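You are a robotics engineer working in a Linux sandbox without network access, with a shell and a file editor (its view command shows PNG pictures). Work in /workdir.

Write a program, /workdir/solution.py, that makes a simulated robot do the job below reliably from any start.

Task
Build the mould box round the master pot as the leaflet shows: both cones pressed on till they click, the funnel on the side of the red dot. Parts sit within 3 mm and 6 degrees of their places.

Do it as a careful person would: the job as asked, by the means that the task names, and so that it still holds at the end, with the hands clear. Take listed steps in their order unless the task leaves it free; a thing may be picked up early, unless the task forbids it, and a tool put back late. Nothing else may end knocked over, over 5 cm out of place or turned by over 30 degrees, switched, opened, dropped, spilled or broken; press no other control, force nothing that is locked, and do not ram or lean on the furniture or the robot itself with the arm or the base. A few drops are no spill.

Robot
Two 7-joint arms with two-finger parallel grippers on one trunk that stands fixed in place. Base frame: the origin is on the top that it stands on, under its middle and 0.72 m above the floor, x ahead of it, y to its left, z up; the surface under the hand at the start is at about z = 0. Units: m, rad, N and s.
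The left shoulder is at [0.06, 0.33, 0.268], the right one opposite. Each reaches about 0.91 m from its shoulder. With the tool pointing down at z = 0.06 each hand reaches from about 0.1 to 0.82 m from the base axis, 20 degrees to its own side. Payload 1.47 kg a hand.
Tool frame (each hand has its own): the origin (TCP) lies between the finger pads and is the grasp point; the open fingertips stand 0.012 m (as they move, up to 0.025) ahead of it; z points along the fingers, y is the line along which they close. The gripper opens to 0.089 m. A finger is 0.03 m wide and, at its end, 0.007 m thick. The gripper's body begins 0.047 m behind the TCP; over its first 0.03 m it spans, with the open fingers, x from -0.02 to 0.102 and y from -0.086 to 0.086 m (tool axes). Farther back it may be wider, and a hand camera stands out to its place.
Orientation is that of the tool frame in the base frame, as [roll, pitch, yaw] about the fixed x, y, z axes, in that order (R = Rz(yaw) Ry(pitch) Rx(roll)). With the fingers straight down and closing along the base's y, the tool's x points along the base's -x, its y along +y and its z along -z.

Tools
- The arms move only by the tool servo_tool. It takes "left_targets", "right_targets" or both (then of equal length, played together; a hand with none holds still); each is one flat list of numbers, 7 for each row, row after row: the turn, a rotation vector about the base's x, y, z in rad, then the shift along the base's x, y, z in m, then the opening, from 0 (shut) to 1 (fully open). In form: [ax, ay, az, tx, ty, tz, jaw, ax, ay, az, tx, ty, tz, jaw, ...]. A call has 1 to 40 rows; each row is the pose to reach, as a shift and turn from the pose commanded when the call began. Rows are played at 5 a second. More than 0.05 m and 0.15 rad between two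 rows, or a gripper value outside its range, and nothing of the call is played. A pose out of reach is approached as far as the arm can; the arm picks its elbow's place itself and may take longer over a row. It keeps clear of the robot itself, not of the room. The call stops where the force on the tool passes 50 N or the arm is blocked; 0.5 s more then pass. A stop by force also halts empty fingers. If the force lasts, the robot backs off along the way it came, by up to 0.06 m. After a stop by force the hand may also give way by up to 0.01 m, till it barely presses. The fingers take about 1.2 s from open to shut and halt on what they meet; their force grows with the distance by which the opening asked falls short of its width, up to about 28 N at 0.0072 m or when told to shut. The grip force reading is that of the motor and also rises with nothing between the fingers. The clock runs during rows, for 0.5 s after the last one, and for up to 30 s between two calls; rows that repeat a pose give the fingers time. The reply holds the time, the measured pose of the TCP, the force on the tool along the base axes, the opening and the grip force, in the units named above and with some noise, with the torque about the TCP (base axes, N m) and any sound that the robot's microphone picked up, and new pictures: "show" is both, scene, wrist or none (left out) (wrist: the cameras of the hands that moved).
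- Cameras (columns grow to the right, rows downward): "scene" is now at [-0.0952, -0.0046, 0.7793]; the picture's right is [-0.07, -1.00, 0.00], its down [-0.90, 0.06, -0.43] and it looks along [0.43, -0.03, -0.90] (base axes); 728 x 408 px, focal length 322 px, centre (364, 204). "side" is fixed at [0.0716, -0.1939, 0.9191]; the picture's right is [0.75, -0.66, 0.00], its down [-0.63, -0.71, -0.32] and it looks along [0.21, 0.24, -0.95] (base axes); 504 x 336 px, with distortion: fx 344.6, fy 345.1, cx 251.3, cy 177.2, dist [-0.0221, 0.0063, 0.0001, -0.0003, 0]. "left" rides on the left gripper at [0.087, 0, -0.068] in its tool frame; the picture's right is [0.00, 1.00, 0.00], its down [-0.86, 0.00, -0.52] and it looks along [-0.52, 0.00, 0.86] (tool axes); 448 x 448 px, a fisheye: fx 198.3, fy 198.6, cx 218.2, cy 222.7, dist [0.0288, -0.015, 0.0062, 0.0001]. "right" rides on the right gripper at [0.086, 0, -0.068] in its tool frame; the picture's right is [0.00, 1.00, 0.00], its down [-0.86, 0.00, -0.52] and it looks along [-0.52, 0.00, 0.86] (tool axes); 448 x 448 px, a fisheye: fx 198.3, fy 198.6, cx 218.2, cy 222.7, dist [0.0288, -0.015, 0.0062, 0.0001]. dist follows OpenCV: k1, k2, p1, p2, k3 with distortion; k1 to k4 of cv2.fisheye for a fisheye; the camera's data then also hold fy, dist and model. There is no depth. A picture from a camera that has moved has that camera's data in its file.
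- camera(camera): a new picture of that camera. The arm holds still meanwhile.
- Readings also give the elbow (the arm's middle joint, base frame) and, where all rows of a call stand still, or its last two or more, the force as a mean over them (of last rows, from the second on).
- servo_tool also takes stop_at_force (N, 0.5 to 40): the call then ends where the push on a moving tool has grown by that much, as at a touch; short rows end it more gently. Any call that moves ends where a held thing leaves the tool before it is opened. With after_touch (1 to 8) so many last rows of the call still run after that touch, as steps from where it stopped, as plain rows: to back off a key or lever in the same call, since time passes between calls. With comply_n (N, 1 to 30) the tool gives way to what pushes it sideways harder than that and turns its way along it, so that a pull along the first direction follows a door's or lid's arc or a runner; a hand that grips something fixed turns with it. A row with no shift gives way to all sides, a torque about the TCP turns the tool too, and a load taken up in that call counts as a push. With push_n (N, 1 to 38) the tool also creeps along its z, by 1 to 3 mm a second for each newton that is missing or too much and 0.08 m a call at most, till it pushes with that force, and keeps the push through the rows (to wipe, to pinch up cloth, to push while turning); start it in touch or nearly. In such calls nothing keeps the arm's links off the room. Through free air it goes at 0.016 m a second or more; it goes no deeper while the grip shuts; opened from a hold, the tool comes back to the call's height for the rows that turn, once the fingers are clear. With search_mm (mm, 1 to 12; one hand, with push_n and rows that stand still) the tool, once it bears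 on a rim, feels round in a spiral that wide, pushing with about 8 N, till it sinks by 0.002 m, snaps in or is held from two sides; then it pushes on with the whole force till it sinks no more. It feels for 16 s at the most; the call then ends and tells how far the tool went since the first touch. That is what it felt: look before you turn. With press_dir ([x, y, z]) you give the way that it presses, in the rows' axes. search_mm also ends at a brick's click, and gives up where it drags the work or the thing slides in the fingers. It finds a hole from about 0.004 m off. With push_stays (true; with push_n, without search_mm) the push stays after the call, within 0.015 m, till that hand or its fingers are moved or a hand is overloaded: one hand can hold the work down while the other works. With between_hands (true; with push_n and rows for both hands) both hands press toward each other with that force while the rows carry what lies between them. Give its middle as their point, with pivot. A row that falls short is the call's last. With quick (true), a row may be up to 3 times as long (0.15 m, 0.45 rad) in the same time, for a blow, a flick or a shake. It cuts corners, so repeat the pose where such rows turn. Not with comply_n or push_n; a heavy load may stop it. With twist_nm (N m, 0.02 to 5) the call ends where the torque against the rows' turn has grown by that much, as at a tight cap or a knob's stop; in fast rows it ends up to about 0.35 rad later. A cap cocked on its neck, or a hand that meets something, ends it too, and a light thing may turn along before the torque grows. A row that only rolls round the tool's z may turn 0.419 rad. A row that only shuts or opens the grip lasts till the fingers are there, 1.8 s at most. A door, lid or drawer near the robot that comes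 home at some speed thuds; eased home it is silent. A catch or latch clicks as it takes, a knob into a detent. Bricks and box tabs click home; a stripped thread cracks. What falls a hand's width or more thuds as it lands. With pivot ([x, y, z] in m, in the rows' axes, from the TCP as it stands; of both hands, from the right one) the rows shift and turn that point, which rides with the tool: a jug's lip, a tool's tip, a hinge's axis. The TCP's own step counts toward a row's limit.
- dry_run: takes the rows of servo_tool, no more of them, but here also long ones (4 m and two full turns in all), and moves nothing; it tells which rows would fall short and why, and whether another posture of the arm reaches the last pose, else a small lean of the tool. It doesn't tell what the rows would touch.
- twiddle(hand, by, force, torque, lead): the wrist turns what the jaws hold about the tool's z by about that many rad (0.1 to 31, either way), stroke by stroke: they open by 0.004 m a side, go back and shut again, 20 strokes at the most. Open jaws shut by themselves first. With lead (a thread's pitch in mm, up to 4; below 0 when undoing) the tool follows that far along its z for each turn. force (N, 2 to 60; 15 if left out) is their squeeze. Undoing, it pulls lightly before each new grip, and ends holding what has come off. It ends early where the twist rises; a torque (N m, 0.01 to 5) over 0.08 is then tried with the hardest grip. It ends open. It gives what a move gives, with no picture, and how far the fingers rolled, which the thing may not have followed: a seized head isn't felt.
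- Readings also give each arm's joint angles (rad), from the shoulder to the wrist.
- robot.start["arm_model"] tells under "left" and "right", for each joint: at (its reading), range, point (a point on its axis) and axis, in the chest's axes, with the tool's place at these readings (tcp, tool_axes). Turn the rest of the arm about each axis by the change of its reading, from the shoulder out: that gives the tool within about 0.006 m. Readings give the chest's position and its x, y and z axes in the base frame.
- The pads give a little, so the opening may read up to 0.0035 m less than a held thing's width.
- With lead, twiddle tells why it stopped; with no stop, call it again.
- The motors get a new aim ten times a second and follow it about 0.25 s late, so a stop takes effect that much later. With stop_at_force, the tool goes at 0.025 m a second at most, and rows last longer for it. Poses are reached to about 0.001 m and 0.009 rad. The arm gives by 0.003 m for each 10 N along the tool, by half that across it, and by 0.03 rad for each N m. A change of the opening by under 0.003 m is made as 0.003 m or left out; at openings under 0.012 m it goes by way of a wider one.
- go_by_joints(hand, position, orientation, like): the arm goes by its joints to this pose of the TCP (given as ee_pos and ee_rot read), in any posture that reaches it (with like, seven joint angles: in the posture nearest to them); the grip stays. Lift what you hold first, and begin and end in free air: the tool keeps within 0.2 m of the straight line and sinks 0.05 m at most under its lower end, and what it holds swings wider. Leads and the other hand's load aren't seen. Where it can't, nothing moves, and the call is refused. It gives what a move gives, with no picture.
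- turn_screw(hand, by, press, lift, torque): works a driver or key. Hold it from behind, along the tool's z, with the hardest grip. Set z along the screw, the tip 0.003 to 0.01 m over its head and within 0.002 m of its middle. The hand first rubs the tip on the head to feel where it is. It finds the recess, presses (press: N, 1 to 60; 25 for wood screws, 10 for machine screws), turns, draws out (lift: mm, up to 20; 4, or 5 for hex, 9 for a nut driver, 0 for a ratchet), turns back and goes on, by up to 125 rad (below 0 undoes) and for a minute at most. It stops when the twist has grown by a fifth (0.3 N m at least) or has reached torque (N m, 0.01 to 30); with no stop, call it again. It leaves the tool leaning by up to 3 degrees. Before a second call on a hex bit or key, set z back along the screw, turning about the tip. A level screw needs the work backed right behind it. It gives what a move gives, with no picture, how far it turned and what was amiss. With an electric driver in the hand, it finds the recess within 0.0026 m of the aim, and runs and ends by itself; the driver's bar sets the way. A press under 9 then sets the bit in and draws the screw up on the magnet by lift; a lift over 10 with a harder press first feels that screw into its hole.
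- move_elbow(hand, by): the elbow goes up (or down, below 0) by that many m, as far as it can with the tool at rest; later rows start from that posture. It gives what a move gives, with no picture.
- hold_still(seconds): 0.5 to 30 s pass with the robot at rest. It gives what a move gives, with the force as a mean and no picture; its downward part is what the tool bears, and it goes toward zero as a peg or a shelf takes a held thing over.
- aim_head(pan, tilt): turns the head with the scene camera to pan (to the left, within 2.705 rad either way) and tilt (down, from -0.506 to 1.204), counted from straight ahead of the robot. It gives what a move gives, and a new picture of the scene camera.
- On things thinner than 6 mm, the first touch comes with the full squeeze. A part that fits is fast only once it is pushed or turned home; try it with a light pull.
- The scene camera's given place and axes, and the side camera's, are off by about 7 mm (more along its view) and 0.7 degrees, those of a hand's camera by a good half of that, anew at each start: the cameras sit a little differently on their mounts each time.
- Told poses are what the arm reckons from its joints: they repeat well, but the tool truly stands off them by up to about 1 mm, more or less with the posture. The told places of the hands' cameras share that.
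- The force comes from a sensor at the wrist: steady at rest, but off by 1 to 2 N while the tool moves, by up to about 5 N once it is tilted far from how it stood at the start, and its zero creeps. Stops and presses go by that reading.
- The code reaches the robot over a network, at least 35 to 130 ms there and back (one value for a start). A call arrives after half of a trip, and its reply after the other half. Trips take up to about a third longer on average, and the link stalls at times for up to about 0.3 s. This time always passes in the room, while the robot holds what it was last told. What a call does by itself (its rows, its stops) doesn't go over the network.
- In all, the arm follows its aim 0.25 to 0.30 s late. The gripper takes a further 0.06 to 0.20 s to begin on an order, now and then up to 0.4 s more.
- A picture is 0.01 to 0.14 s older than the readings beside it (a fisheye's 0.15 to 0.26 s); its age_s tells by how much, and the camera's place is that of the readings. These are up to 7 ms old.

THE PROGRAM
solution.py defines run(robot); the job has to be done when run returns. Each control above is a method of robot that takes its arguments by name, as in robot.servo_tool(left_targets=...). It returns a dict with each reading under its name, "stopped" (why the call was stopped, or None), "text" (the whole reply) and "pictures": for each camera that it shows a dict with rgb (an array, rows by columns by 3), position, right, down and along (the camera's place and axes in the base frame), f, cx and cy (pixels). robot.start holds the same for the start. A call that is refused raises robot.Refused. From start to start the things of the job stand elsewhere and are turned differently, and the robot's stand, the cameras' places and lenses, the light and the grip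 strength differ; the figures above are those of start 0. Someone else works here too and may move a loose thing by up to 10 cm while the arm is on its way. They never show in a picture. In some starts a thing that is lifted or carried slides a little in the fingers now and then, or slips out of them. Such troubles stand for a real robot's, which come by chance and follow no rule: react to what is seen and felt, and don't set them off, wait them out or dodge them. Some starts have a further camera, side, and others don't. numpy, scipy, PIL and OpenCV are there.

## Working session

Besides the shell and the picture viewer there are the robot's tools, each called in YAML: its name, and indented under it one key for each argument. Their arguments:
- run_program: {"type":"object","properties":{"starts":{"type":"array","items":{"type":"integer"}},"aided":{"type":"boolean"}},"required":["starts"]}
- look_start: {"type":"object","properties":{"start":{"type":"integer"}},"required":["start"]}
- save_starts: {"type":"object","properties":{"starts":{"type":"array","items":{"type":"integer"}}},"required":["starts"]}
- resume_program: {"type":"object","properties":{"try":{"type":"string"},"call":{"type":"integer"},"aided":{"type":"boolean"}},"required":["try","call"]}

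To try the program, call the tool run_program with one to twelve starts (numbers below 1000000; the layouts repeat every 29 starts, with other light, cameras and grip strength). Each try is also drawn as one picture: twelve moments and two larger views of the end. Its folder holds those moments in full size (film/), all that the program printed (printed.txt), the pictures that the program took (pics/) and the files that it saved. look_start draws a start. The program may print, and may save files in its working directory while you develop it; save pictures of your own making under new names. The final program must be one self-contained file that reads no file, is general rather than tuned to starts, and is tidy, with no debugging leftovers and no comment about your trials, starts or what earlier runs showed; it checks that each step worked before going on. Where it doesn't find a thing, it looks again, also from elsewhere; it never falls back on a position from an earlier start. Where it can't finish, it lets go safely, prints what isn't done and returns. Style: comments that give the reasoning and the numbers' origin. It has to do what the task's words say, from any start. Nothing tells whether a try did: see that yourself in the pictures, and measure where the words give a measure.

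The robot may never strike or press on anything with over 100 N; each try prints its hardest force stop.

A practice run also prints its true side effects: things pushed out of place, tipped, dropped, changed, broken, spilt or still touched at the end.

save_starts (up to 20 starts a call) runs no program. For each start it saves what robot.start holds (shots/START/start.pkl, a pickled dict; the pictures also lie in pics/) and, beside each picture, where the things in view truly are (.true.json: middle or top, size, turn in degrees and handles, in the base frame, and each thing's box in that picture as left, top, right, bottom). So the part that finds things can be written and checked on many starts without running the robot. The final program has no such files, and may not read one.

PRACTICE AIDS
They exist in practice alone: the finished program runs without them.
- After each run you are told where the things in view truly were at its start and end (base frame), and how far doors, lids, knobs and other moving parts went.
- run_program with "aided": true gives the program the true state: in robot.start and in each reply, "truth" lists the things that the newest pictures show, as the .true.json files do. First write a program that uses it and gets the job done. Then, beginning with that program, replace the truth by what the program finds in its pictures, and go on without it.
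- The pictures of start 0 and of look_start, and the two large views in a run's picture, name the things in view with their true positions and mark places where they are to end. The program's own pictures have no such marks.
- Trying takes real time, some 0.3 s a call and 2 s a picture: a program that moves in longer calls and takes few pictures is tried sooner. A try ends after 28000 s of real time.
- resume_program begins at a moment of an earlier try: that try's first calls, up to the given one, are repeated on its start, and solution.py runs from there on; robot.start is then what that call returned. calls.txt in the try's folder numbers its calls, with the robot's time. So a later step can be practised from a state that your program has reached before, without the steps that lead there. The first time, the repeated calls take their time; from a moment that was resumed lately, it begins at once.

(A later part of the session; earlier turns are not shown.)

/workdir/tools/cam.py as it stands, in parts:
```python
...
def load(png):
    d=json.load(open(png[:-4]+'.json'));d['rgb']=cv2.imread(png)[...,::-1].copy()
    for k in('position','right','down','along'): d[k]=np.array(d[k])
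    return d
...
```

```bash
cd /workdir && cat src/e_job.py src/z_debug.py exp/full.py; cat tools/sm.sh tools/lg.sh; ls exp runs | head -80
```

```text
# --------------------------------------------------------------------------- the job

GROOVE_FLOOR = 4 * MM
BRIDGE_SEAT = 72 * MM       # groove floor + the short walls' notches (76) - the bridge's feet (8)

# A step of the leaflet: the part, its poses in the plate's frame (any one will do), and the
# height above them at which it would first touch if it missed its seat.
Step = namedtuple("Step", "name shape seats entry")


def either_way(pose):
    return [pose, pose @ spot(yaw=np.pi)]


STEPS = [Step("the first cone", CONE, all_round(PEGS[0]), 8 * MM),
         Step("the second cone", CONE, all_round(PEGS[1]), 8 * MM),
         Step("the pot", POT, all_round(spot(z=PLATE_TOP)), 11 * MM),
         Step("the first long wall", LONG_WALL, either_way(spot(0, 44 * MM, GROOVE_FLOOR)), 12 * MM),
         Step("the second long wall", LONG_WALL, either_way(spot(0, -44 * MM, GROOVE_FLOOR)), 12 * MM),
         Step("the first short wall", SHORT_WALL, either_way(spot(53 * MM, 0, GROOVE_FLOOR, np.pi / 2)), 84 * MM),
         Step("the second short wall", SHORT_WALL, either_way(spot(-53 * MM, 0, GROOVE_FLOOR, np.pi / 2)), 84 * MM),
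         Step("the bridge", BRIDGE, [spot(z=BRIDGE_SEAT)], 16 * MM),
         Step("the weight pin", PIN, all_round(spot(z=PLATE_TOP + POT.high[2])), 32 * MM),
         Step("the funnel", FUNNEL, all_round(spot(36 * MM, 0, BRIDGE_SEAT + 12 * MM)), 12 * MM)]
MOVES_A_STEP = 12       # looking again, moving aside and trying anew all count

# Where a part that has caught on an edge is tried next: two rings round the aim.
PECKS = [np.zeros(3), *(level(k * 120 * DEG + turn) * 1.2 * MM for turn in (0, 60 * DEG) for k in range(3)),
         *(level(k * 144 * DEG) * 2.6 * MM for k in range(5))]


def is_at(shape, pose, seat):
    """Within the task's 3 mm and 6 degrees, less a margin for the measurement."""
    shift, turn = apart(pose @ frame(shape.middle), seat @ frame(shape.middle))
    return shift < 2.5 * MM and (norm(pose[:3, 2] - seat[:3, 2]) if shape.spun else turn) < 4.5 * DEG


class Builder(Hands):
    """The steps of the leaflet."""

    def overviews(self):
        """Pictures of the whole table: from the head as it is, from the head aimed anew, from the hands."""
        yield View(self.link.picture("scene"))
        for pan in (0.0, 0.4):
            yield View(self.link.call("aim_head", pan=pan, tilt=1.1)["pictures"]["scene"])
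        for arm in self.arms:
            self.go_to_best([arm], [tool_pose((0.26, 0.1 * arm.side, 0.34), 0)], 0, FULL_OPENING)
            yield arm.look()

    def prepare(self):
        """Map the table and calibrate the hands' cameras."""
        bench = self.bench
        for arm in self.arms:
            arm.move(raised(arm.pose, 0.36 - arm.pose[2, 3]))
            self.park(arm)
        for overview in self.overviews():
            plate = find_plate(overview)
            rack = None if plate is None else find_rack(overview, plate)
            if rack is not None:
                bench.plate, bench.rack, bench.leaflet = plate, rack, find_leaflet(overview, plate)
                if bench.leaflet is not None:
                    break
        if bench.rack is None:
            raise Trouble("the plate and the rack of walls were not found")
        trace("scene", show(bench.plate), show(bench.rack), show(bench.leaflet))  #DBG
        bench.loose = [Loose(shape, bench.rack @ slot, SURE) for shape, slot in RACK_SLOTS]
        views, plates = zip(*(self.calibrate(arm) for arm in self.arms))
        views, plate = sum(views, []), between(*plates, 0.5)
        # The overview is off by up to 2 cm; the plate, now measured, tells by how much.
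        shift = frame(plate[:3, 3] - bench.plate[:3, 3])
        overview.pose, bench.plate, bench.rack = shift @ overview.pose, plate, shift @ bench.rack
        if bench.leaflet is not None:
            bench.leaflet = shift @ bench.leaflet
        self.measure_rack(views)
        for view in (overview, *views):
            bench.survey(view)
        trace_view(self, view)  #DBG

    def calibrate(self, arm):
        """Find the camera's true mount from three sides of the plate; returns the views and the plate."""
        for height in (0.12, 0.15):
            views = self.look_round(arm, self.bench.plate[:3, 3], height)
            guess = next((plate for plate in map(find_plate, views) if plate is not None), self.bench.plate)
            fit = Fit(views, lambda x: [(PLATE, guess @ spot(x[0], x[1], 0, x[2]))],
                      [0.02, 0.02, 0.1, 0.005, 0.005, 0.008, 0.008, 0.008, 0.008], [14, 10, 6, 4, 3, 2, 2],
                      [(BOSS, guess)], lambda x: HAND_CAMERA @ frame(x[3:6], x[6:]))
            trace(f"calibrated {arm.name} {len(views)}", show(fit.pose), np.round(fit.x * 1000, 1), f"{fit.merit:.2f}")  #DBG
            if len(views) > 1 and fit.merit > 0.5:
                arm.mount = fit.lens(fit.x)
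                return views, fit.pose
        raise Trouble(f"the {arm.name} hand's camera does not make out the plate")

    def measure_rack(self, views):
        bench = self.bench
        fit = Fit(views, lambda x: [(shape, bench.rack @ spot(x[0], x[1], 0, x[2]) @ slot) for shape, slot in RACK_SLOTS],
                  [0.01, 0.01, 0.05], [10, 7, 4, 3, 2], [(RACK, bench.rack)])
        bench.rack = bench.rack @ spot(fit.x[0], fit.x[1], 0, fit.x[2])
        bench.loose = [Loose(shape, bench.rack @ slot, SURE) for shape, slot in RACK_SLOTS]
        trace("rack", show(bench.rack), f"{fit.merit:.2f}")  #DBG

    def measure_load(self, arm, view):
        """The fit of the held part.  One picture can't tell a slide down from a shift sideways
        well, so a slide is only believed where it is too large for an error of the grasp."""
        shape, tool = arm.load.shape, arm.pose
        guess, axes = tool @ arm.load.held, tool[:3, :3]
        middle = carry(guess, shape.middle)

        def layout(x):
            return [(shape, shifted(turned(guess, axes @ x[3:6], middle), axes @ x[:3] - UP * x[6]))]

        depth, pitch = (0.0002, 0.01) if shape.spun else (0.002, 0.03)
        fit = Fit([view], layout, [0.0005, 0.001, depth / 4, 0.004, pitch, 0.01, 0.008], [14, 9, 6, 4, 3],
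                  creases=not shape.spun)
        if fit.x[6] > 3 * MM and fit.merit > LEAST_MERIT:
            trace_fit("SLID", fit)  #DBG
            arm.load = arm.load._replace(held=inverse(tool) @ fit.pose)
            return fit
        return Fit([view], layout, [0.003, 0.001, depth, 0.004, pitch, 0.01, 1e-6], [8, 6, 4, 3], creases=not shape.spun)

    def sight(self, arm, goal):
        """One picture of the load and the box: the tool pose that puts the load at a goal."""
        bench, view = self.bench, arm.look()
        load = self.measure_load(arm, view)
        trace_fit("held", load)  #DBG
        if load.merit < LEAST_MERIT:
            raise Trouble("it has shifted in the fingers")
        box = [(PLATE, np.eye(4)), *(part for part in bench.built.values() if not part[0].spun)]
        others = [(other, bench.plate @ seat) for other, seat in bench.on_plate() if other.spun]
        plate = Fit([view], lambda x: [(part, bench.plate @ frame(x[:3], x[3:]) @ seat) for part, seat in box],
                    [0.001] * 3 + [0.003, 0.003, 0.006], [4, 3, 2], [*others, (arm.load.shape, load.pose)])
        trace_fit("plate", plate)  #DBG
        return plate.pose @ inverse(bench.plate) @ goal @ inverse(load.pose) @ arm.pose

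    def insert(self, arm, goals, entry):
        """Let the load down into a seat, trying round about where it catches; returns the seat."""
        goal = self.bring(arm, goals, entry + 16 * MM)
        arm.feel(raised(self.sight(arm, goal), entry + 4 * MM), 3, 5 * MM)
        for peck in PECKS:
            tool = self.sight(arm, goal)
            aim = shifted(tool, peck)
            arm.settle(raised(aim, entry + 3 * MM))
            # A wall's groove is tight and may need a firm push; the pads hold about 20 N.
            for force in (3, 10):
                arm.feel(raised(aim, -6 * MM), force)
                height = arm.pose[2, 3] - tool[2, 3]
                trace(f"DEPTH {NAMES[arm.load.shape]} {force} N {np.round((arm.pose - tool)[:3, 3] * 1000, 1)}")  #DBG
                if height < 4 * MM:
                    return goal
            arm.move(raised(arm.pose, max(entry - height, 0) + 4 * MM), 0.01)
        raise Trouble("it would not go in")

    def press_home(self, arm):
        """A cone clicks at 9 to 20 N; the arm gives by 0.3 mm for each of them."""
        for force in (15, 20, 28):
            if not self.link.clicked:
                arm.play(line(arm.pose, raised(arm.pose, -force * 0.5 * MM), 2 * MM), stop_at_force=force)
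                trace("press", force, self.link.clicked, arm.reading("force"))  #DBG
        if not self.link.clicked:
            raise Trouble("it did not click")

    def leave_in(self, arm, seat):
        """Let go of the load in its seat, and see that it has stayed there; returns it."""
        thing = self.let_go(arm, seat)
        fit = fit_free([arm.look()], thing.shape, seat, 0.001, 0.01, [4, 3, 2], self.bench.things(without=thing),
                       creases=not thing.shape.spun)
        trace_fit("seated", fit)  #DBG
        if fit.merit < 0.45:
            raise Trouble("it is not seen in its place")
        thing.grade = SURE
        return thing

    def fetch(self, thing, goals):
        """The arm that holds a thing ready for a goal, or None if it had to be put elsewhere first."""
        shape, lean = thing.shape, lean_of(thing.pose) / DEG
        if shape is CONE and lies(thing.pose):
            # The gripper can't get level so near the plate.  Set down on the boss and leaning
            # by about 20 degrees, the cone rights itself.
            top = self.bench.plate @ spot(z=BOSS_TOP)
            goals = [top @ resting(CONE, lean, heading) for heading in HEADINGS for lean in (16, 20, 24)]
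            arm = self.take(thing, goals)
            if arm:
                return self.put_down(arm, goals)
        else:
            arm = self.take(thing, goals)
            if arm:
                return arm
        usual = shape is CONE or shape not in WALLS and min(abs(lean - rest) for rest in RESTS[shape]) < 25
        giver = None if usual else self.take(thing, [], anyhow=True)
        if giver:
            return self.hand_over(giver, goals)
        if not self.move_aside(thing):
            thing.grade = GLIMPSED
            raise Trouble("no way to take it was found")
        return None

    def advance(self, number):
        """Do the next thing that a step needs, as things are now."""
        bench, step = self.bench, STEPS[number]
        goals = [bench.plate @ seat for seat in step.seats]

        def is_home():
            return (any(is_at(step.shape, thing.pose, goal) for goal in goals)
                    and (step.shape is not CONE or self.link.clicked))

        thing = self.examine(self.locate(step.shape), goals[:2])
        arm = None if is_home() else self.fetch(thing, goals)
        if arm:
            seat = self.insert(arm, goals, step.entry)
            if step.shape is CONE:
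                self.press_home(arm)
            thing = self.leave_in(arm, seat)
        if thing in bench.loose and thing.grade == SURE and is_home():
            bench.loose.remove(thing)
            bench.built[number] = step.shape, step.seats[0]
            self.link.clicked = False

    def recover(self, shape):
        """Empty the hands, lift them clear, and look at what has happened."""
        bench = self.bench
        bench.tumbled.add(shape)
        for arm in sorted(self.arms, key=lambda arm: bool(arm.load)):
            load, arm.load = arm.load, None
            if load and arm.opening > 3 * MM:
                arm.load = load._replace(width=arm.opening)
                self.set_aside(arm)
            elif load:
                below = arm.pose[:3, 3] * (1, 1, 0)
                bench.loose.append(Loose(shape, shifted(resting(shape, RESTS[shape][0], 0), below)))
                arm.feel(backed(arm.pose, max(0.02, 0.16 - arm.pose[2, 3])), 8, 5 * MM)
                self.look(arm)
            elif apart(arm.pose, arm.park)[0] > 0.02:
                arm.feel(backed(arm.pose, np.clip(0.14 - arm.pose[2, 3], 0, HOVER)), 8, 5 * MM)
                self.look(arm)

    def set_aside(self, arm):
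        """Put the load away: a wall into the rack, anything else on the table."""
        shape, held, _ = arm.load
        arm.feel(backed(arm.pose, 0.04), 15, 5 * MM)
        slots = [pose for slot in self.bench.free_slots(shape) for pose in either_way(slot)]
        try:
            self.leave_in(arm, self.insert(arm, slots, 12 * MM))
        except Trouble:
            if arm.load:
                self.put_down(arm, self.free_spot(shape, arm.pose @ held))

    def build(self):
        for number, step in enumerate(STEPS):
            trace("=====", step.name)  #DBG
            self.failed, self.mirages, problem = [], [], None
            for _ in range(MOVES_A_STEP):
                if number in self.bench.built:
                    break
                try:
                    if any(arm.load for arm in self.arms):
                        self.recover(step.shape)
                    self.advance(number)
                except Trouble as trouble:
                    problem = trouble
                    trace("TROUBLE", trouble)  #DBG
                    with contextlib.suppress(Trouble):
                        self.recover(step.shape)
            if number not in self.bench.built:
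                raise Trouble(f"{step.name}: {problem}")
            self.bench.tumbled.discard(step.shape)
            checkpoint(self, f"built{number + 1}")  #DBG
        for arm in self.arms:
            self.park(arm)


# =========================================================================== development only
import os, pickle, time
NAMES = {v: k for k, v in list(globals().items()) if isinstance(v, Shape)}
DEV = dict(calls=0, truth={}, tiles=[], t0=time.time(), link=None, sheet=0)
TRUE_NAMES = {"register cone": CONE, "master pot": POT, "weight pin": PIN, "small funnel": FUNNEL,
              "pouring bridge": BRIDGE, "long wall": LONG_WALL, "short wall": SHORT_WALL}
np.set_printoptions(suppress=True, linewidth=200)


def trace(*words):
    link = DEV["link"]
    with open("log.txt", "a") as file:
        print(f"[{DEV['calls']} {link.readings['time_s'] if link else 0:.0f}s]", *words, file=file)


def show(pose):
    if pose is None:
        return "None"
    if pose[2, 2] < 0.3 and abs(pose[2, 1]) < 0.3:
        return f"{np.round(pose[:3, 3] * 1000).astype(int)} h{wrap(azimuth(pose[:3, 1]) + np.pi / 2) / DEG:.0f} t{np.arctan2(pose[2, 0], -pose[2, 2]) / DEG:.0f}"
    if abs(pose[2, 1]) >= 0.3:
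        return f"{np.round(pose[:3, 3] * 1000).astype(int)} x{np.round(pose[:3, 0], 2)} z{np.round(pose[:3, 2], 2)}"
    return f"{np.round(pose[:3, 3] * 1000, 1)} yaw{azimuth(pose[:3, 0]) / DEG:.1f} lean{lean_of(pose) / DEG:.1f}"


def trace_call(link, control, arguments, reply):
    DEV["link"] = link
    DEV["calls"] += 1
    if control == "dry_run" and "every row" not in reply["text"]:
        trace("   dry:", reply["text"][:150])
    if "truth" in reply and reply.get("pictures"):
        DEV["truth"] = reply["truth"]
    extra = {k: v for k, v in reply.items() if not k.startswith(("left_", "right_")) and k not in
             ("stopped", "text", "time_s", "pictures", "chest position", "chest axes", "head pan, tilt", "truth", "taken")}
    extra = {k: v for k, v in extra.items() if "allow a turn" not in k and "stopped in row" not in k}
    if control == "servo_tool" and (extra or (reply["stopped"] and "as much as was asked" not in reply["stopped"])):
        trace("   reply:", reply["stopped"], extra)


def true_of(shape, point):
    truth = DEV["truth"]
    things = truth.get("things", []) if isinstance(truth, dict) else truth
    things = [t for t in things if TRUE_NAMES.get(t["name"]) is shape]
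    return min(things, key=lambda t: norm(t["centre"] - point), default=None)


def trace_view(hands, view):
    words = []
    for thing in hands.bench.loose:
        if thing.shape in WALLS and thing.grade == SURE and lean_of(thing.pose) < 0.05:
            continue
        middle = carry(thing.pose, thing.shape.middle)
        true = true_of(thing.shape, middle)
        error = f" e{np.round((middle - true['centre']) * 1000).astype(int)}" if true and thing.grade else ""
        yaw = azimuth(thing.pose[:3, 2 if lies(thing.pose) else 0]) / DEG
        words.append(f"{NAMES[thing.shape]}{np.round(middle[:2] * 1000).astype(int)} l{lean_of(thing.pose) / DEG:.0f} y{yaw:.0f} g{thing.grade}{error}")
    trace("map", " | ".join(w for w in words if w not in DEV.get("words", ())), "; all:", "".join(sorted(w[0] for w in words)))
    DEV["words"] = words


def trace_fit(name, fit):
    trace(f"   fit {name}: x {np.round(fit.x * 1000, 1)} swell {fit.swell:.1f} merit {fit.merit:.2f} n {fit.count}")
    things = fit.layout(fit.x)
    if name in ("sure", "plate"):
        return
    for view in {id(m[0]): m[0] for m in fit.matches}.values():
        image = np.clip(view.rgb, 0, 255).astype(np.uint8)[..., ::-1]
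        matches = [m for m in fit.matches if m[0] is view]
        model = np.vstack([view.pixels(carry(things[m[1]][1], m[2])) for m in matches])
        low = np.maximum(model.min(0) - 22, 0).astype(int)
        high = np.minimum(model.max(0) + 22, view.size).astype(int)
        if (high <= low).any():
            continue
        scale = 330 / max(high - low)
        image = cv2.resize(image[low[1]:high[1], low[0]:high[0]], None, fx=scale, fy=scale, interpolation=cv2.INTER_CUBIC)
        found = np.vstack([m[3][m[5]] for m in matches])
        for points, colour in ((found, (0, 255, 0)), (model, (255, 0, 255))):
            for point in np.round((points - low + 0.5) * scale - 0.5).astype(int):
                cv2.circle(image, tuple(int(v) for v in point), 1 if scale > 3 else 0, colour, -1)
        tile = np.zeros((332, 332, 3), np.uint8)
        tile[:image.shape[0], :image.shape[1]] = image
        cv2.putText(tile, f"{DEV['calls']} {name} {fit.merit:.2f}", (3, 15), 0, 0.5, (0, 255, 255), 1)
        cv2.imwrite(f"fit_{DEV['calls']:04d}_{len(DEV['tiles']):03d}_{name}.jpg", tile, [1, 92])
        DEV["tiles"].append(name)


class _Saver(pickle.Pickler):
    def persistent_id(self, thing):
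        return NAMES[thing] if isinstance(thing, Shape) else None


class _Loader(pickle.Unpickler):
    def persistent_load(self, name):
        return globals()[name]


def checkpoint(builder, name):
    bench = builder.bench
    state = dict(bench={k: v for k, v in vars(bench).items() if k != "loose"}, loose=[vars(t) for t in bench.loose],
                 arms=[{k: v for k, v in vars(arm).items() if k not in ("link", "load")} for arm in builder.arms], calls=DEV["calls"])
    with open(f"state_{name}.pkl", "wb") as file:
        _Saver(file).dump(state)
    trace(f"CHECKPOINT {name} real {time.time() - DEV['t0']:.0f}s")


def restore(builder, path):
    state = _Loader(open(path, "rb")).load()
    vars(builder.bench).update(state["bench"])
    builder.bench.loose = [Loose(**t) for t in state["loose"]]
    for arm, values in zip(builder.arms, state["arms"]):
        vars(arm).update(values)
    DEV["calls"], DEV["link"] = state["calls"], builder.link


def guarded(function):
    import traceback
    def run(robot):
        try:
            function(robot)
            print(f"finished, real {time.time() - DEV['t0']:.0f}s")
        except Exception:
            trace("CRASH", traceback.format_exc())
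            print(''.join(traceback.format_exc().splitlines(True)[-4:]))
    return run


def trace_look(arm):
    with open("looks.pkl", "ab") as file:
        _Saver(file).dump(dict(calls=DEV["calls"] + 1, name=arm.name, tool=arm.pose, mount=arm.mount, opening=arm.opening, load=arm.load and tuple(arm.load)))
@guarded
def run(robot):
    b = Builder(robot)
    b.prepare()
    checkpoint(b, "prepared")
    b.build()
#!/bin/bash
# sm.sh RUN : one block per start with the notable events
cd /workdir/runs
for d in $(ls -d $1_start* | sort -t t -k3 -n); do
 echo "## $d: $(grep -c 'CHECKPOINT built' $d/log.txt) built, $(tail -1 $d/log.txt | cut -d']' -f1)] dry-fails $(grep -c 'dry:' $d/log.txt) depth-tries $(grep -c DEPTH $d/log.txt)"
 awk '/=====/{step=$0; sub(/.*===== (the )?/,"",step)} /TROUBLE|CRASH|SLID|no plan|meeting|tumbled:|unwind|pop|thud/{print "   " step ": " $0}' $d/log.txt | sed -E 's/  +/ /g; s/\[ /[/g' | cut -c1-${W:-130} | head -${N:-8}
done
#!/bin/bash
# lg.sh RUN_startN from to : log lines between two call numbers
f=/workdir/runs/$1/log.txt; [ -f $f ] || f=/workdir/runs/$1/printed.txt
awk -v a=${2:-0} -v b=${3:-99999} '{n=substr($1,2)+0; if(n>=a&&n<=b)print}' $f | grep -v -E "${4:-fit (sure|found)|CHECKPOINT}" | sed -E 's/  +/ /g; s/\[ /[/g; s/stopped in row [0-9]+ \([a-z]+ hand\): //; s/; the commanded pose[^{]*//; s/the force on the tool changed by as much as was asked/touch/' | cut -c1-${W:-170}
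exp:
e1.py
e2.py
e3.py
e4.py
e5.py
e6.py
full.py

runs:
002_start1
004_start0
005_start0
006_start0
007_start0
008_start0
009_start0
010_start0
011_start0
012_start0
013_start0
014_start0
015_start0
016_start1
016_start2
016_start3
016_start4
016_start5
016_start6
016_start7
016_start8
017_start0
018_start1
018_start2
018_start3
018_start4
018_start5
018_start6
018_start8
```

```bash
cd /workdir && tools/sm.sh 018; W=200 tools/lg.sh 018_start2 395 470 | head -70
```

```text
## 018_start1: 10 built, [436 565s] dry-fails 1 depth-tries 15
 first cone: [77 126s] TROUBLE it slipped
 first cone: [97 148s] tumbled: [0.72 0.49] [345.3 190.7 27.4] yaw9.3 lean0.1
 first cone: [97 148s] fit tumbled: x [-0.4 0.1 1.4 -0.6 2.1 -0. ] swell -0.2 merit 0.81 n 142
 pot: [200 272s] fit SLID: x [0. 0.3 0. 2.2 14.7 -0.1 6.4] swell 0.2 merit 0.60 n 108
 first long wall: [232 315s] fit SLID: x [0.2 0.3 0. 4.2 -5.7 -2.5 10.4] swell -0.1 merit 0.69 n 130
 second short wall: [323 423s] fit SLID: x [0.4 0.5 0. 1.5 -13.7 1.8 4.8] swell -0.3 merit 0.79 n 98
## 018_start2: 7 built, ] dry-fails 82 depth-tries 9
 first cone: [66 117s] unwind right [-0.641 0.209 -0.703 1.517 -3.005 -1.47 3. ]
 second cone: [126 205s] unwind right [-2.831 0.935 2.211 2.012 -0.716 1.754 0.681]
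 bridge: [331 441s] TROUBLE the left arm has no clear way out
 bridge: [341 444s] TROUBLE the left arm has no clear way out
 bridge: [351 448s] TROUBLE the left arm has no clear way out
 bridge: [361 452s] TROUBLE the left arm has no clear way out
 bridge: [371 455s] TROUBLE the left arm has no clear way out
 bridge: [381 459s] TROUBLE the left arm has no clear way out
## 018_start3: 10 built, [474 647s] dry-fails 6 depth-tries 13
 first cone: [59 102s] TROUBLE the left arm did not get there (out of reach)
 first cone: [71 126s] unwind left [0.988 0.513 -2.423 2.061 0.325 1.485 -0.332]
 first cone: [89 155s] tumbled: [0.43 0.42 0.45 0.5 0.74 0.42 0.7 0.48] [320 -81 9] h75 t-85
 first cone: [89 155s] fit tumbled: x [-0.2 0.1 0.3 3.8 -0.9 -1.1] swell -0.4 merit 0.85 n 147
## 018_start4: 8 built, ] dry-fails 345 depth-tries 11
 first cone: [65 114s] unwind right [-0.241 0.394 -1.351 1.541 -2.751 -1.515 2.738]
 pot: [165 240s] TROUBLE it slipped
 pot: [185 263s] tumbled: [0.67 0. 0. 0.41] [459.9 23.8 -0.5] yaw-10.9 lean0.8
 pot: [185 263s] fit tumbled: x [-0.1 -0.2 -0.5 -12.1 6. -0. ] swell 0.2 merit 0.86 n 362
 weight pin: [420 517s] no plan: refused 0
 weight pin: [455 529s] no plan: refused 18
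 weight pin: [455 529s] TROUBLE no way to take it was found
 weight pin: [503 557s] TROUBLE it could not be made out
## 018_start5: 10 built, [704 922s] dry-fails 79 depth-tries 11
 first cone: [37 70s] no plan: refused 0
 first cone: [46 95s] TROUBLE the fingers touched something on the way to it
 first cone: [65 122s] tumbled: [0.44 0.45 0.77 0.42 0.41 0.74 0.73 0.43] [313 66 9] h160 t-85
 first cone: [65 122s] fit tumbled: x [0.2 0.1 1.3 -1.8 -4.4 -2.4] swell -0.3 merit 0.86 n 145
 first cone: [65 122s] no plan: refused 0
 second cone: [148 241s] no plan: refused 0
 first long wall: [265 393s] TROUBLE it is not as it was
 first long wall: [284 413s] tumbled: [0.72 0.61 0.16 0.17 0.2 0.2 0.18 0.2 ] [312.9 164.2 4.6] yaw-90.3 lean7.7
## 018_start6: 10 built, [440 546s] dry-fails 0 depth-tries 12
 first cone: [36 62s] no plan: refused 0
 weight pin: [353 428s] no plan: refused 0
## 018_start8: 10 built, [672 960s] dry-fails 2 depth-tries 27
 pot: [162 251s] unwind right [1.103 0.464 -2.501 2.063 0.278 1.47 -0.286]
 first long wall: [210 309s] fit SLID: x [-0.1 0.1 0. 2. -0.5 7.3 5.7] swell -0.0 merit 0.74 n 134
 bridge: [378 493s] TROUBLE it is not seen in its place
 bridge: [401 535s] tumbled: [0.15 0. 0. 0.21 0.17 0. 0. 0.13 0.18 0. 0. 0.19 0.17 0.16 0.16 0.12] [279.8 49.7 47.3] yaw89.3 lean5
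 bridge: [401 535s] fit tumbled: x [2.1 -0.6 -2.6 -12.3 -108.7 30.4] swell -0.1 merit 0.21 n 160
 bridge: [401 535s] no plan: refused 0
 bridge: [401 535s] no plan: refused 0
 bridge: [401 535s] no plan: refused 0
[395 464s] dry: left hand would fall short: row 3, 4, 5, 6, 7, 8, 9, 10, 11, 12, 13, 14, 15, 16, 17, 18, 19, 20 (row 3: the arm would meet the other arm; short by 0.0
[396 464s] dry: left hand would fall short: row 22, 23, 24, 25, 26, 27, 28, 29, 30, 31, 32 (row 22: the arm would meet the other arm; short by 0.005 m and 0.017 rad; 
[397 464s] dry: left hand would fall short: row 3, 4, 5, 6, 7, 8, 9, 10, 11, 12, 13, 14, 15, 16, 17, 18, 19, 20 (row 3: the arm would meet the other arm; short by 0.0
[398 464s] dry: left hand would fall short: row 23, 24, 25, 26, 27, 32 (row 23: the arm would meet the other arm; short by 0.023 m and 0.105 rad; no clear posture rea
[399 464s] dry: left hand would fall short: row 1, 2, 3, 4, 5, 6, 7 (row 1: the arm would meet the other arm; short by 0.038 m and 0.0 rad; another posture of the arm
[400 464s] dry: left hand would fall short: row 1, 2, 3, 4, 5, 6, 7 (row 1: the arm would meet the other arm; short by 0.038 m and 0.0 rad; another posture of the arm
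[401 466s] reply: None {'left hand out of reach, approached as far as the arm can': 'row 1 (row 1: the arm would meet the other arm; short by 0.005 m and 0.0 rad)'}
[401 466s] TROUBLE the left arm has no clear way out
[404 468s] map HOLDER[263 -220] l0 y0 g1 ; all: BFHP
[404 468s] 84 picks
[405 468s] dry: left hand would fall short: row 3, 4, 5, 6, 7, 8, 9, 10, 11, 12, 13, 14, 15, 16, 17, 18, 19, 20 (row 3: the arm would meet the other arm; short by 0.0
[406 468s] dry: left hand would fall short: row 22, 23, 24, 25, 26, 27, 28, 29, 30, 31, 32 (row 22: the arm would meet the other arm; short by 0.005 m and 0.017 rad; 
[407 468s] dry: left hand would fall short: row 3, 4, 5, 6, 7, 8, 9, 10, 11, 12, 13, 14, 15, 16, 17, 18, 19, 20 (row 3: the arm would meet the other arm; short by 0.0
[408 468s] dry: left hand would fall short: row 23, 24, 25, 26, 27, 32 (row 23: the arm would meet the other arm; short by 0.023 m and 0.105 rad; no clear posture rea
[409 468s] dry: left hand would fall short: row 1, 2, 3, 4, 5, 6, 7 (row 1: the arm would meet the other arm; short by 0.038 m and 0.0 rad; another posture of the arm
[410 468s] dry: left hand would fall short: row 1, 2, 3, 4, 5, 6, 7 (row 1: the arm would meet the other arm; short by 0.038 m and 0.0 rad; another posture of the arm
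[411 470s] reply: None {'left hand out of reach, approached as far as the arm can': 'row 1 (row 1: the arm would meet the other arm; short by 0.005 m and 0.0 rad)'}
[411 470s] TROUBLE the left arm has no clear way out
[414 472s] map ; all: BFHP
[414 472s] 84 picks
[415 472s] dry: left hand would fall short: row 3, 4, 5, 6, 7, 8, 9, 10, 11, 12, 13, 14, 15, 16, 17, 18, 19, 20 (row 3: the arm would meet the other arm; short by 0.0
[416 472s] dry: left hand would fall short: row 22, 23, 24, 25, 26, 27, 28, 29, 30, 31, 32 (row 22: the arm would meet the other arm; short by 0.005 m and 0.017 rad; 
[417 472s] dry: left hand would fall short: row 3, 4, 5, 6, 7, 8, 9, 10, 11, 12, 13, 14, 15, 16, 17, 18, 19, 20 (row 3: the arm would meet the other arm; short by 0.0
[418 472s] dry: left hand would fall short: row 23, 24, 25, 26, 27, 32 (row 23: the arm would meet the other arm; short by 0.023 m and 0.105 rad; no clear posture rea
[419 472s] dry: left hand would fall short: row 1, 2, 3, 4, 5, 6, 7 (row 1: the arm would meet the other arm; short by 0.038 m and 0.0 rad; another posture of the arm
[420 472s] dry: left hand would fall short: row 1, 2, 3, 4, 5, 6, 7 (row 1: the arm would meet the other arm; short by 0.038 m and 0.0 rad; another posture of the arm
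[421 474s] reply: None {'left hand out of reach, approached as far as the arm can': 'row 1 (row 1: the arm would meet the other arm; short by 0.005 m and 0.0 rad)'}
[421 474s] TROUBLE the left arm has no clear way out
[424 476s] map HOLDER[263 -220] l0 y-180 g1 ; all: BFHP
[424 476s] 84 picks
[425 476s] dry: left hand would fall short: row 3, 4, 5, 6, 7, 8, 9, 10, 11, 12, 13, 14, 15, 16, 17, 18, 19, 20 (row 3: the arm would meet the other arm; short by 0.0
[426 476s] dry: left hand would fall short: row 22, 23, 24, 25, 26, 27, 28, 29, 30, 31, 32 (row 22: the arm would meet the other arm; short by 0.005 m and 0.017 rad; 
[427 476s] dry: left hand would fall short: row 3, 4, 5, 6, 7, 8, 9, 10, 11, 12, 13, 14, 15, 16, 17, 18, 19, 20 (row 3: the arm would meet the other arm; short by 0.0
[428 476s] dry: left hand would fall short: row 23, 24, 25, 26, 27, 32 (row 23: the arm would meet the other arm; short by 0.023 m and 0.105 rad; no clear posture rea
[429 476s] dry: left hand would fall short: row 1, 2, 3, 4, 5, 6, 7 (row 1: the arm would meet the other arm; short by 0.038 m and 0.0 rad; another posture of the arm
[430 476s] dry: left hand would fall short: row 1, 2, 3, 4, 5, 6, 7 (row 1: the arm would meet the other arm; short by 0.038 m and 0.0 rad; another posture of the arm
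[431 478s] reply: None {'left hand out of reach, approached as far as the arm can': 'row 1 (row 1: the arm would meet the other arm; short by 0.005 m and 0.0 rad)'}
[431 478s] TROUBLE the left arm has no clear way out
[434 479s] map HOLDER[263 -220] l0 y0 g1 ; all: BFHP
[434 479s] 84 picks
[435 479s] dry: left hand would fall short: row 3, 4, 5, 6, 7, 8, 9, 10, 11, 12, 13, 14, 15, 16, 17, 18, 19, 20 (row 3: the arm would meet the other arm; short by 0.0
[436 479s] dry: left hand would fall short: row 22, 23, 24, 25, 26, 27, 28, 29, 30, 31, 32 (row 22: the arm would meet the other arm; short by 0.005 m and 0.017 rad; 
[437 479s] dry: left hand would fall short: row 3, 4, 5, 6, 7, 8, 9, 10, 11, 12, 13, 14, 15, 16, 17, 18, 19, 20 (row 3: the arm would meet the other arm; short by 0.0
[438 479s] dry: left hand would fall short: row 23, 24, 25, 26, 27, 32 (row 23: the arm would meet the other arm; short by 0.023 m and 0.105 rad; no clear posture rea
[439 479s] dry: left hand would fall short: row 1, 2, 3, 4, 5, 6, 7 (row 1: the arm would meet the other arm; short by 0.038 m and 0.0 rad; another posture of the arm
[440 479s] dry: left hand would fall short: row 1, 2, 3, 4, 5, 6, 7 (row 1: the arm would meet the other arm; short by 0.038 m and 0.0 rad; another posture of the arm
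[441 481s] reply: None {'left hand out of reach, approached as far as the arm can': 'row 1 (row 1: the arm would meet the other arm; short by 0.005 m and 0.0 rad)'}
[441 481s] TROUBLE the left arm has no clear way out
[444 483s] map ; all: BFHP
[444 483s] CRASH Traceback (most recent call last):
```

```bash
cd /workdir && python - <<'E'
import pickle,json
s=pickle.load(open('shots/0/start.pkl','rb'))
print(json.dumps(s['arm_model'],default=str)[:3500])
E
head -5 runs/018_start2/calls.txt | cut -c1-400; ls runs/018_start2 | head -20
```

```text
{"left": {"at": [1.05226, -0.36896, -0.38362, 2.16019, -0.14102, 1.32854, -2.41536], "range": [[-3.05433, 3.05433], [-2.02458, 2.05949], [-3.05433, 3.05433], [-0.05236, 3.15905], [-3.05433, 3.05433], [-1.65806, 3.10669], [-3.05433, 3.05433]], "point": [[0.06, 0.33, 0.0], [0.06, 0.33, 0.0], [0.0076, 0.4218, 0.2733], [0.0472, 0.3921, 0.2909], [0.3168, 0.1672, 0.283], [0.3168, 0.1672, 0.283], [0.3737, 0.1169, 0.1859]], "axis": [[0.0, 0.0, -1.0], [0.8686, 0.4956, 0.0], [0.1787, -0.3132, -0.9327], [0.6324, 0.7628, -0.135], [-0.7259, 0.6444, 0.2406], [0.6641, 0.7476, 0.0015], [-0.0005, -0.0016, 1.0]], "slides": [false, false, false, false, false, false, false], "tcp": [0.3737, 0.1171, 0.0361], "tool_axes": [[-1.0, 0.0002, -0.0005], [0.0002, 1.0, 0.0016], [0.0005, 0.0016, -1.0]]}, "right": {"at": [1.45264, -0.32446, -0.87703, 2.05268, -0.25796, 1.31074, -2.47174], "range": [[-3.05433, 3.05433], [-2.02458, 2.05949], [-3.05433, 3.05433], [-0.05236, 3.15905], [-3.05433, 3.05433], [-1.65806, 3.10669], [-3.05433, 3.05433]], "point": [[0.06, -0.33, 0.0], [0.06, -0.33, 0.0], [0.049, -0.4227, 0.2778], [0.0928, -0.3959, 0.2885], [0.3796, -0.1939, 0.2723], [0.3796, -0.1939, 0.2723], [0.4391, -0.1469, 0.1751]], "axis": [[0.0, 0.0, 1.0], [-0.993, 0.118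, 0.0], [-0.0376, -0.3165, 0.9479], [-0.549, 0.7991, 0.245], [0.7573, 0.5997, -0.2587], [-0.6211, 0.7837, -0.0014], [-0.0004, -0.0021, -1.0]], "slides": [false, false, false, false, false, false, false], "tcp": [0.4391, -0.1472, 0.0253], "tool_axes": [[-1.0, -0.0003, 0.0004], [-0.0003, 1.0, -0.0021], [-0.0004, -0.0021, -1.0]]}}
1 1.0 s servo_tool
2 1.1 s dry_run
3 6.6 s servo_tool
4 10.2 s servo_tool
5 11.2 s servo_tool
calls.txt
film
film.png
fit_0046_000_found.jpg
fit_0073_001_found.jpg
fit_0085_002_held.jpg
fit_0088_003_held.jpg
fit_0098_004_seated.jpg
fit_0107_005_found.jpg
fit_0133_006_found.jpg
fit_0145_007_held.jpg
fit_0148_008_held.jpg
fit_0158_009_seated.jpg
fit_0167_010_found.jpg
fit_0179_011_held.jpg
fit_0182_012_held.jpg
fit_0191_013_seated.jpg
fit_0196_014_found.jpg
fit_0208_015_held.jpg
fit_0211_016_held.jpg
```

```bash
cd /workdir && ls runs/018_start4/film | head -20; W=330 tools/lg.sh 018_start4 412 460 | head -30; grep -h 'dry:' runs/018_*/log.txt | sed -E 's/.*\(row [0-9]+: ([^;]*);.*/\1/' | cut -c1-60 | sort | uniq -c | sort -rn | head
```

```text
00_0s.png
01_39s.png
02_90s.png
03_135s.png
04_193s.png
05_271s.png
06_421s.png
07_571s.png
08_693s.png
09_806s.png
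10_963s.png
11_1069s.png
[412 504s] dry: right hand would fall short: row 30, 31 (row 30: joint 4, 7 at its end (1 is at the shoulder); short by 0.04 m and 0.0 rad; another posture of the arm
[413 504s] dry: right hand would fall short: row 19, 20 (row 19: joint 4, 7 at its end (1 is at the shoulder); short by 0.04 m and 0.0 rad; another posture of the arm
[414 504s] dry: right hand would fall short: row 27, 28, 29, 30, 31 (row 27: the arm would meet the robot's body; short by 0.009 m and 0.0 rad; no clear posture reach
[415 504s] dry: right hand would fall short: row 23, 24, 25 (row 23: the arm would meet the robot's body; short by 0.048 m and 0.0 rad; no clear posture reaches the l
[420 517s] map FUNNEL[86 -61] l0 y5 g1 e[-1 0 0] | PIN[115 -237] l90 y151 g2 e[0 0 0] ; all: FHP
[420 517s] 0 picks
[420 517s] no plan: refused 0
[420 517s] 46 picks
[421 517s] dry: right hand would fall short: row 11 (row 11: the arm would meet the robot's body; short by 0.013 m and 0.0 rad; another posture of the arm reaches the
[422 517s] dry: right hand would fall short: row 21 (row 21: the arm would meet the robot's body; short by 0.013 m and 0.0 rad; another posture of the arm reaches the
[423 517s] dry: right hand would fall short: row 23 (row 23: the arm would meet the robot's body; short by 0.05 m and 0.0 rad; another posture of the arm reaches the 
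[424 517s] dry: right hand would fall short: row 18 (row 18: the arm would meet the robot's body; short by 0.013 m and 0.0 rad; another posture of the arm reaches the
[428 529s] dry: left hand would fall short: row 20, 21, 22, 23, 24 (row 20: the arm would meet the other arm; short by 0.066 m and 0.0 rad; another posture of the arm
[429 529s] dry: left hand would fall short: row 18, 19, 20, 21, 22 (row 18: the arm would meet the other arm; short by 0.066 m and 0.0 rad; another posture of the arm
[430 529s] dry: right hand would fall short: row 22 (row 22: the arm would meet the robot's body; short by 0.009 m and 0.0 rad; another posture of the arm reaches the
[431 529s] dry: right hand would fall short: row 23 (row 23: the arm would meet the robot's body; short by 0.009 m and 0.0 rad; another posture of the arm reaches the
[432 529s] dry: right hand would fall short: row 29 (row 29: the arm would meet the robot's body; short by 0.007 m and 0.0 rad; another posture of the arm reaches the
[433 529s] dry: right hand would fall short: row 20 (row 20: the arm would meet the robot's body; short by 0.007 m and 0.0 rad; another posture of the arm reaches the
[434 529s] dry: right hand would fall short: row 22 (row 22: the arm would meet the robot's body; short by 0.012 m and 0.0 rad; another posture of the arm reaches the
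[435 529s] dry: right hand would fall short: row 24 (row 24: the arm would meet the robot's body; short by 0.013 m and 0.0 rad; another posture of the arm reaches the
[436 529s] dry: left hand would fall short: row 24, 25, 26, 27, 28 (row 24: the arm would meet the other arm; short by 0.066 m and 0.0 rad; another posture of the arm
[437 529s] dry: left hand would fall short: row 25, 26, 27, 28, 29 (row 25: the arm would meet the other arm; short by 0.066 m and 0.0 rad; another posture of the arm
[438 529s] dry: right hand would fall short: row 19, 20, 21, 22, 23, 24 (row 19: the arm would meet the robot's body; short by 0.036 m and 0.0 rad; no clear posture r
[439 529s] dry: right hand would fall short: row 21, 22, 23, 24, 25, 26 (row 21: the arm would meet the robot's body; short by 0.036 m and 0.0 rad; no clear posture r
[440 529s] dry: left hand would fall short: row 19, 20, 21, 22, 23, 24 (row 19: the arm would meet the other arm; short by 0.07 m and 0.0 rad; another posture of the 
[441 529s] dry: left hand would fall short: row 17, 18, 19, 20, 21, 22 (row 17: the arm would meet the other arm; short by 0.07 m and 0.0 rad; another posture of the 
[442 529s] dry: right hand would fall short: row 27 (row 27: the arm would meet the robot's body; short by 0.014 m and 0.0 rad; another posture of the arm reaches the
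[443 529s] dry: right hand would fall short: row 20 (row 20: the arm would meet the robot's body; short by 0.014 m and 0.0 rad; another posture of the arm reaches the
[444 529s] dry: right hand would fall short: row 25, 26, 27, 28, 29, 30, 31, 32 (row 25: the arm would meet the robot's body; short by 0.018 m and 0.0 rad; no clear p
[445 529s] dry: right hand would fall short: row 19, 20, 21, 22, 23 (row 19: the arm would meet the robot's body; short by 0.019 m and 0.0 rad; no clear posture reach
    380 the arm would meet the other arm
     95 the arm would meet the robot's body
     14 joint 2, 4 at its end (1 is at the shoulder)
     12 the arm is stretched
     10 joint 4, 7 at its end (1 is at the shoulder)
      4 joint 2, 4, 7 at its end (1 is at the shoulder)
```

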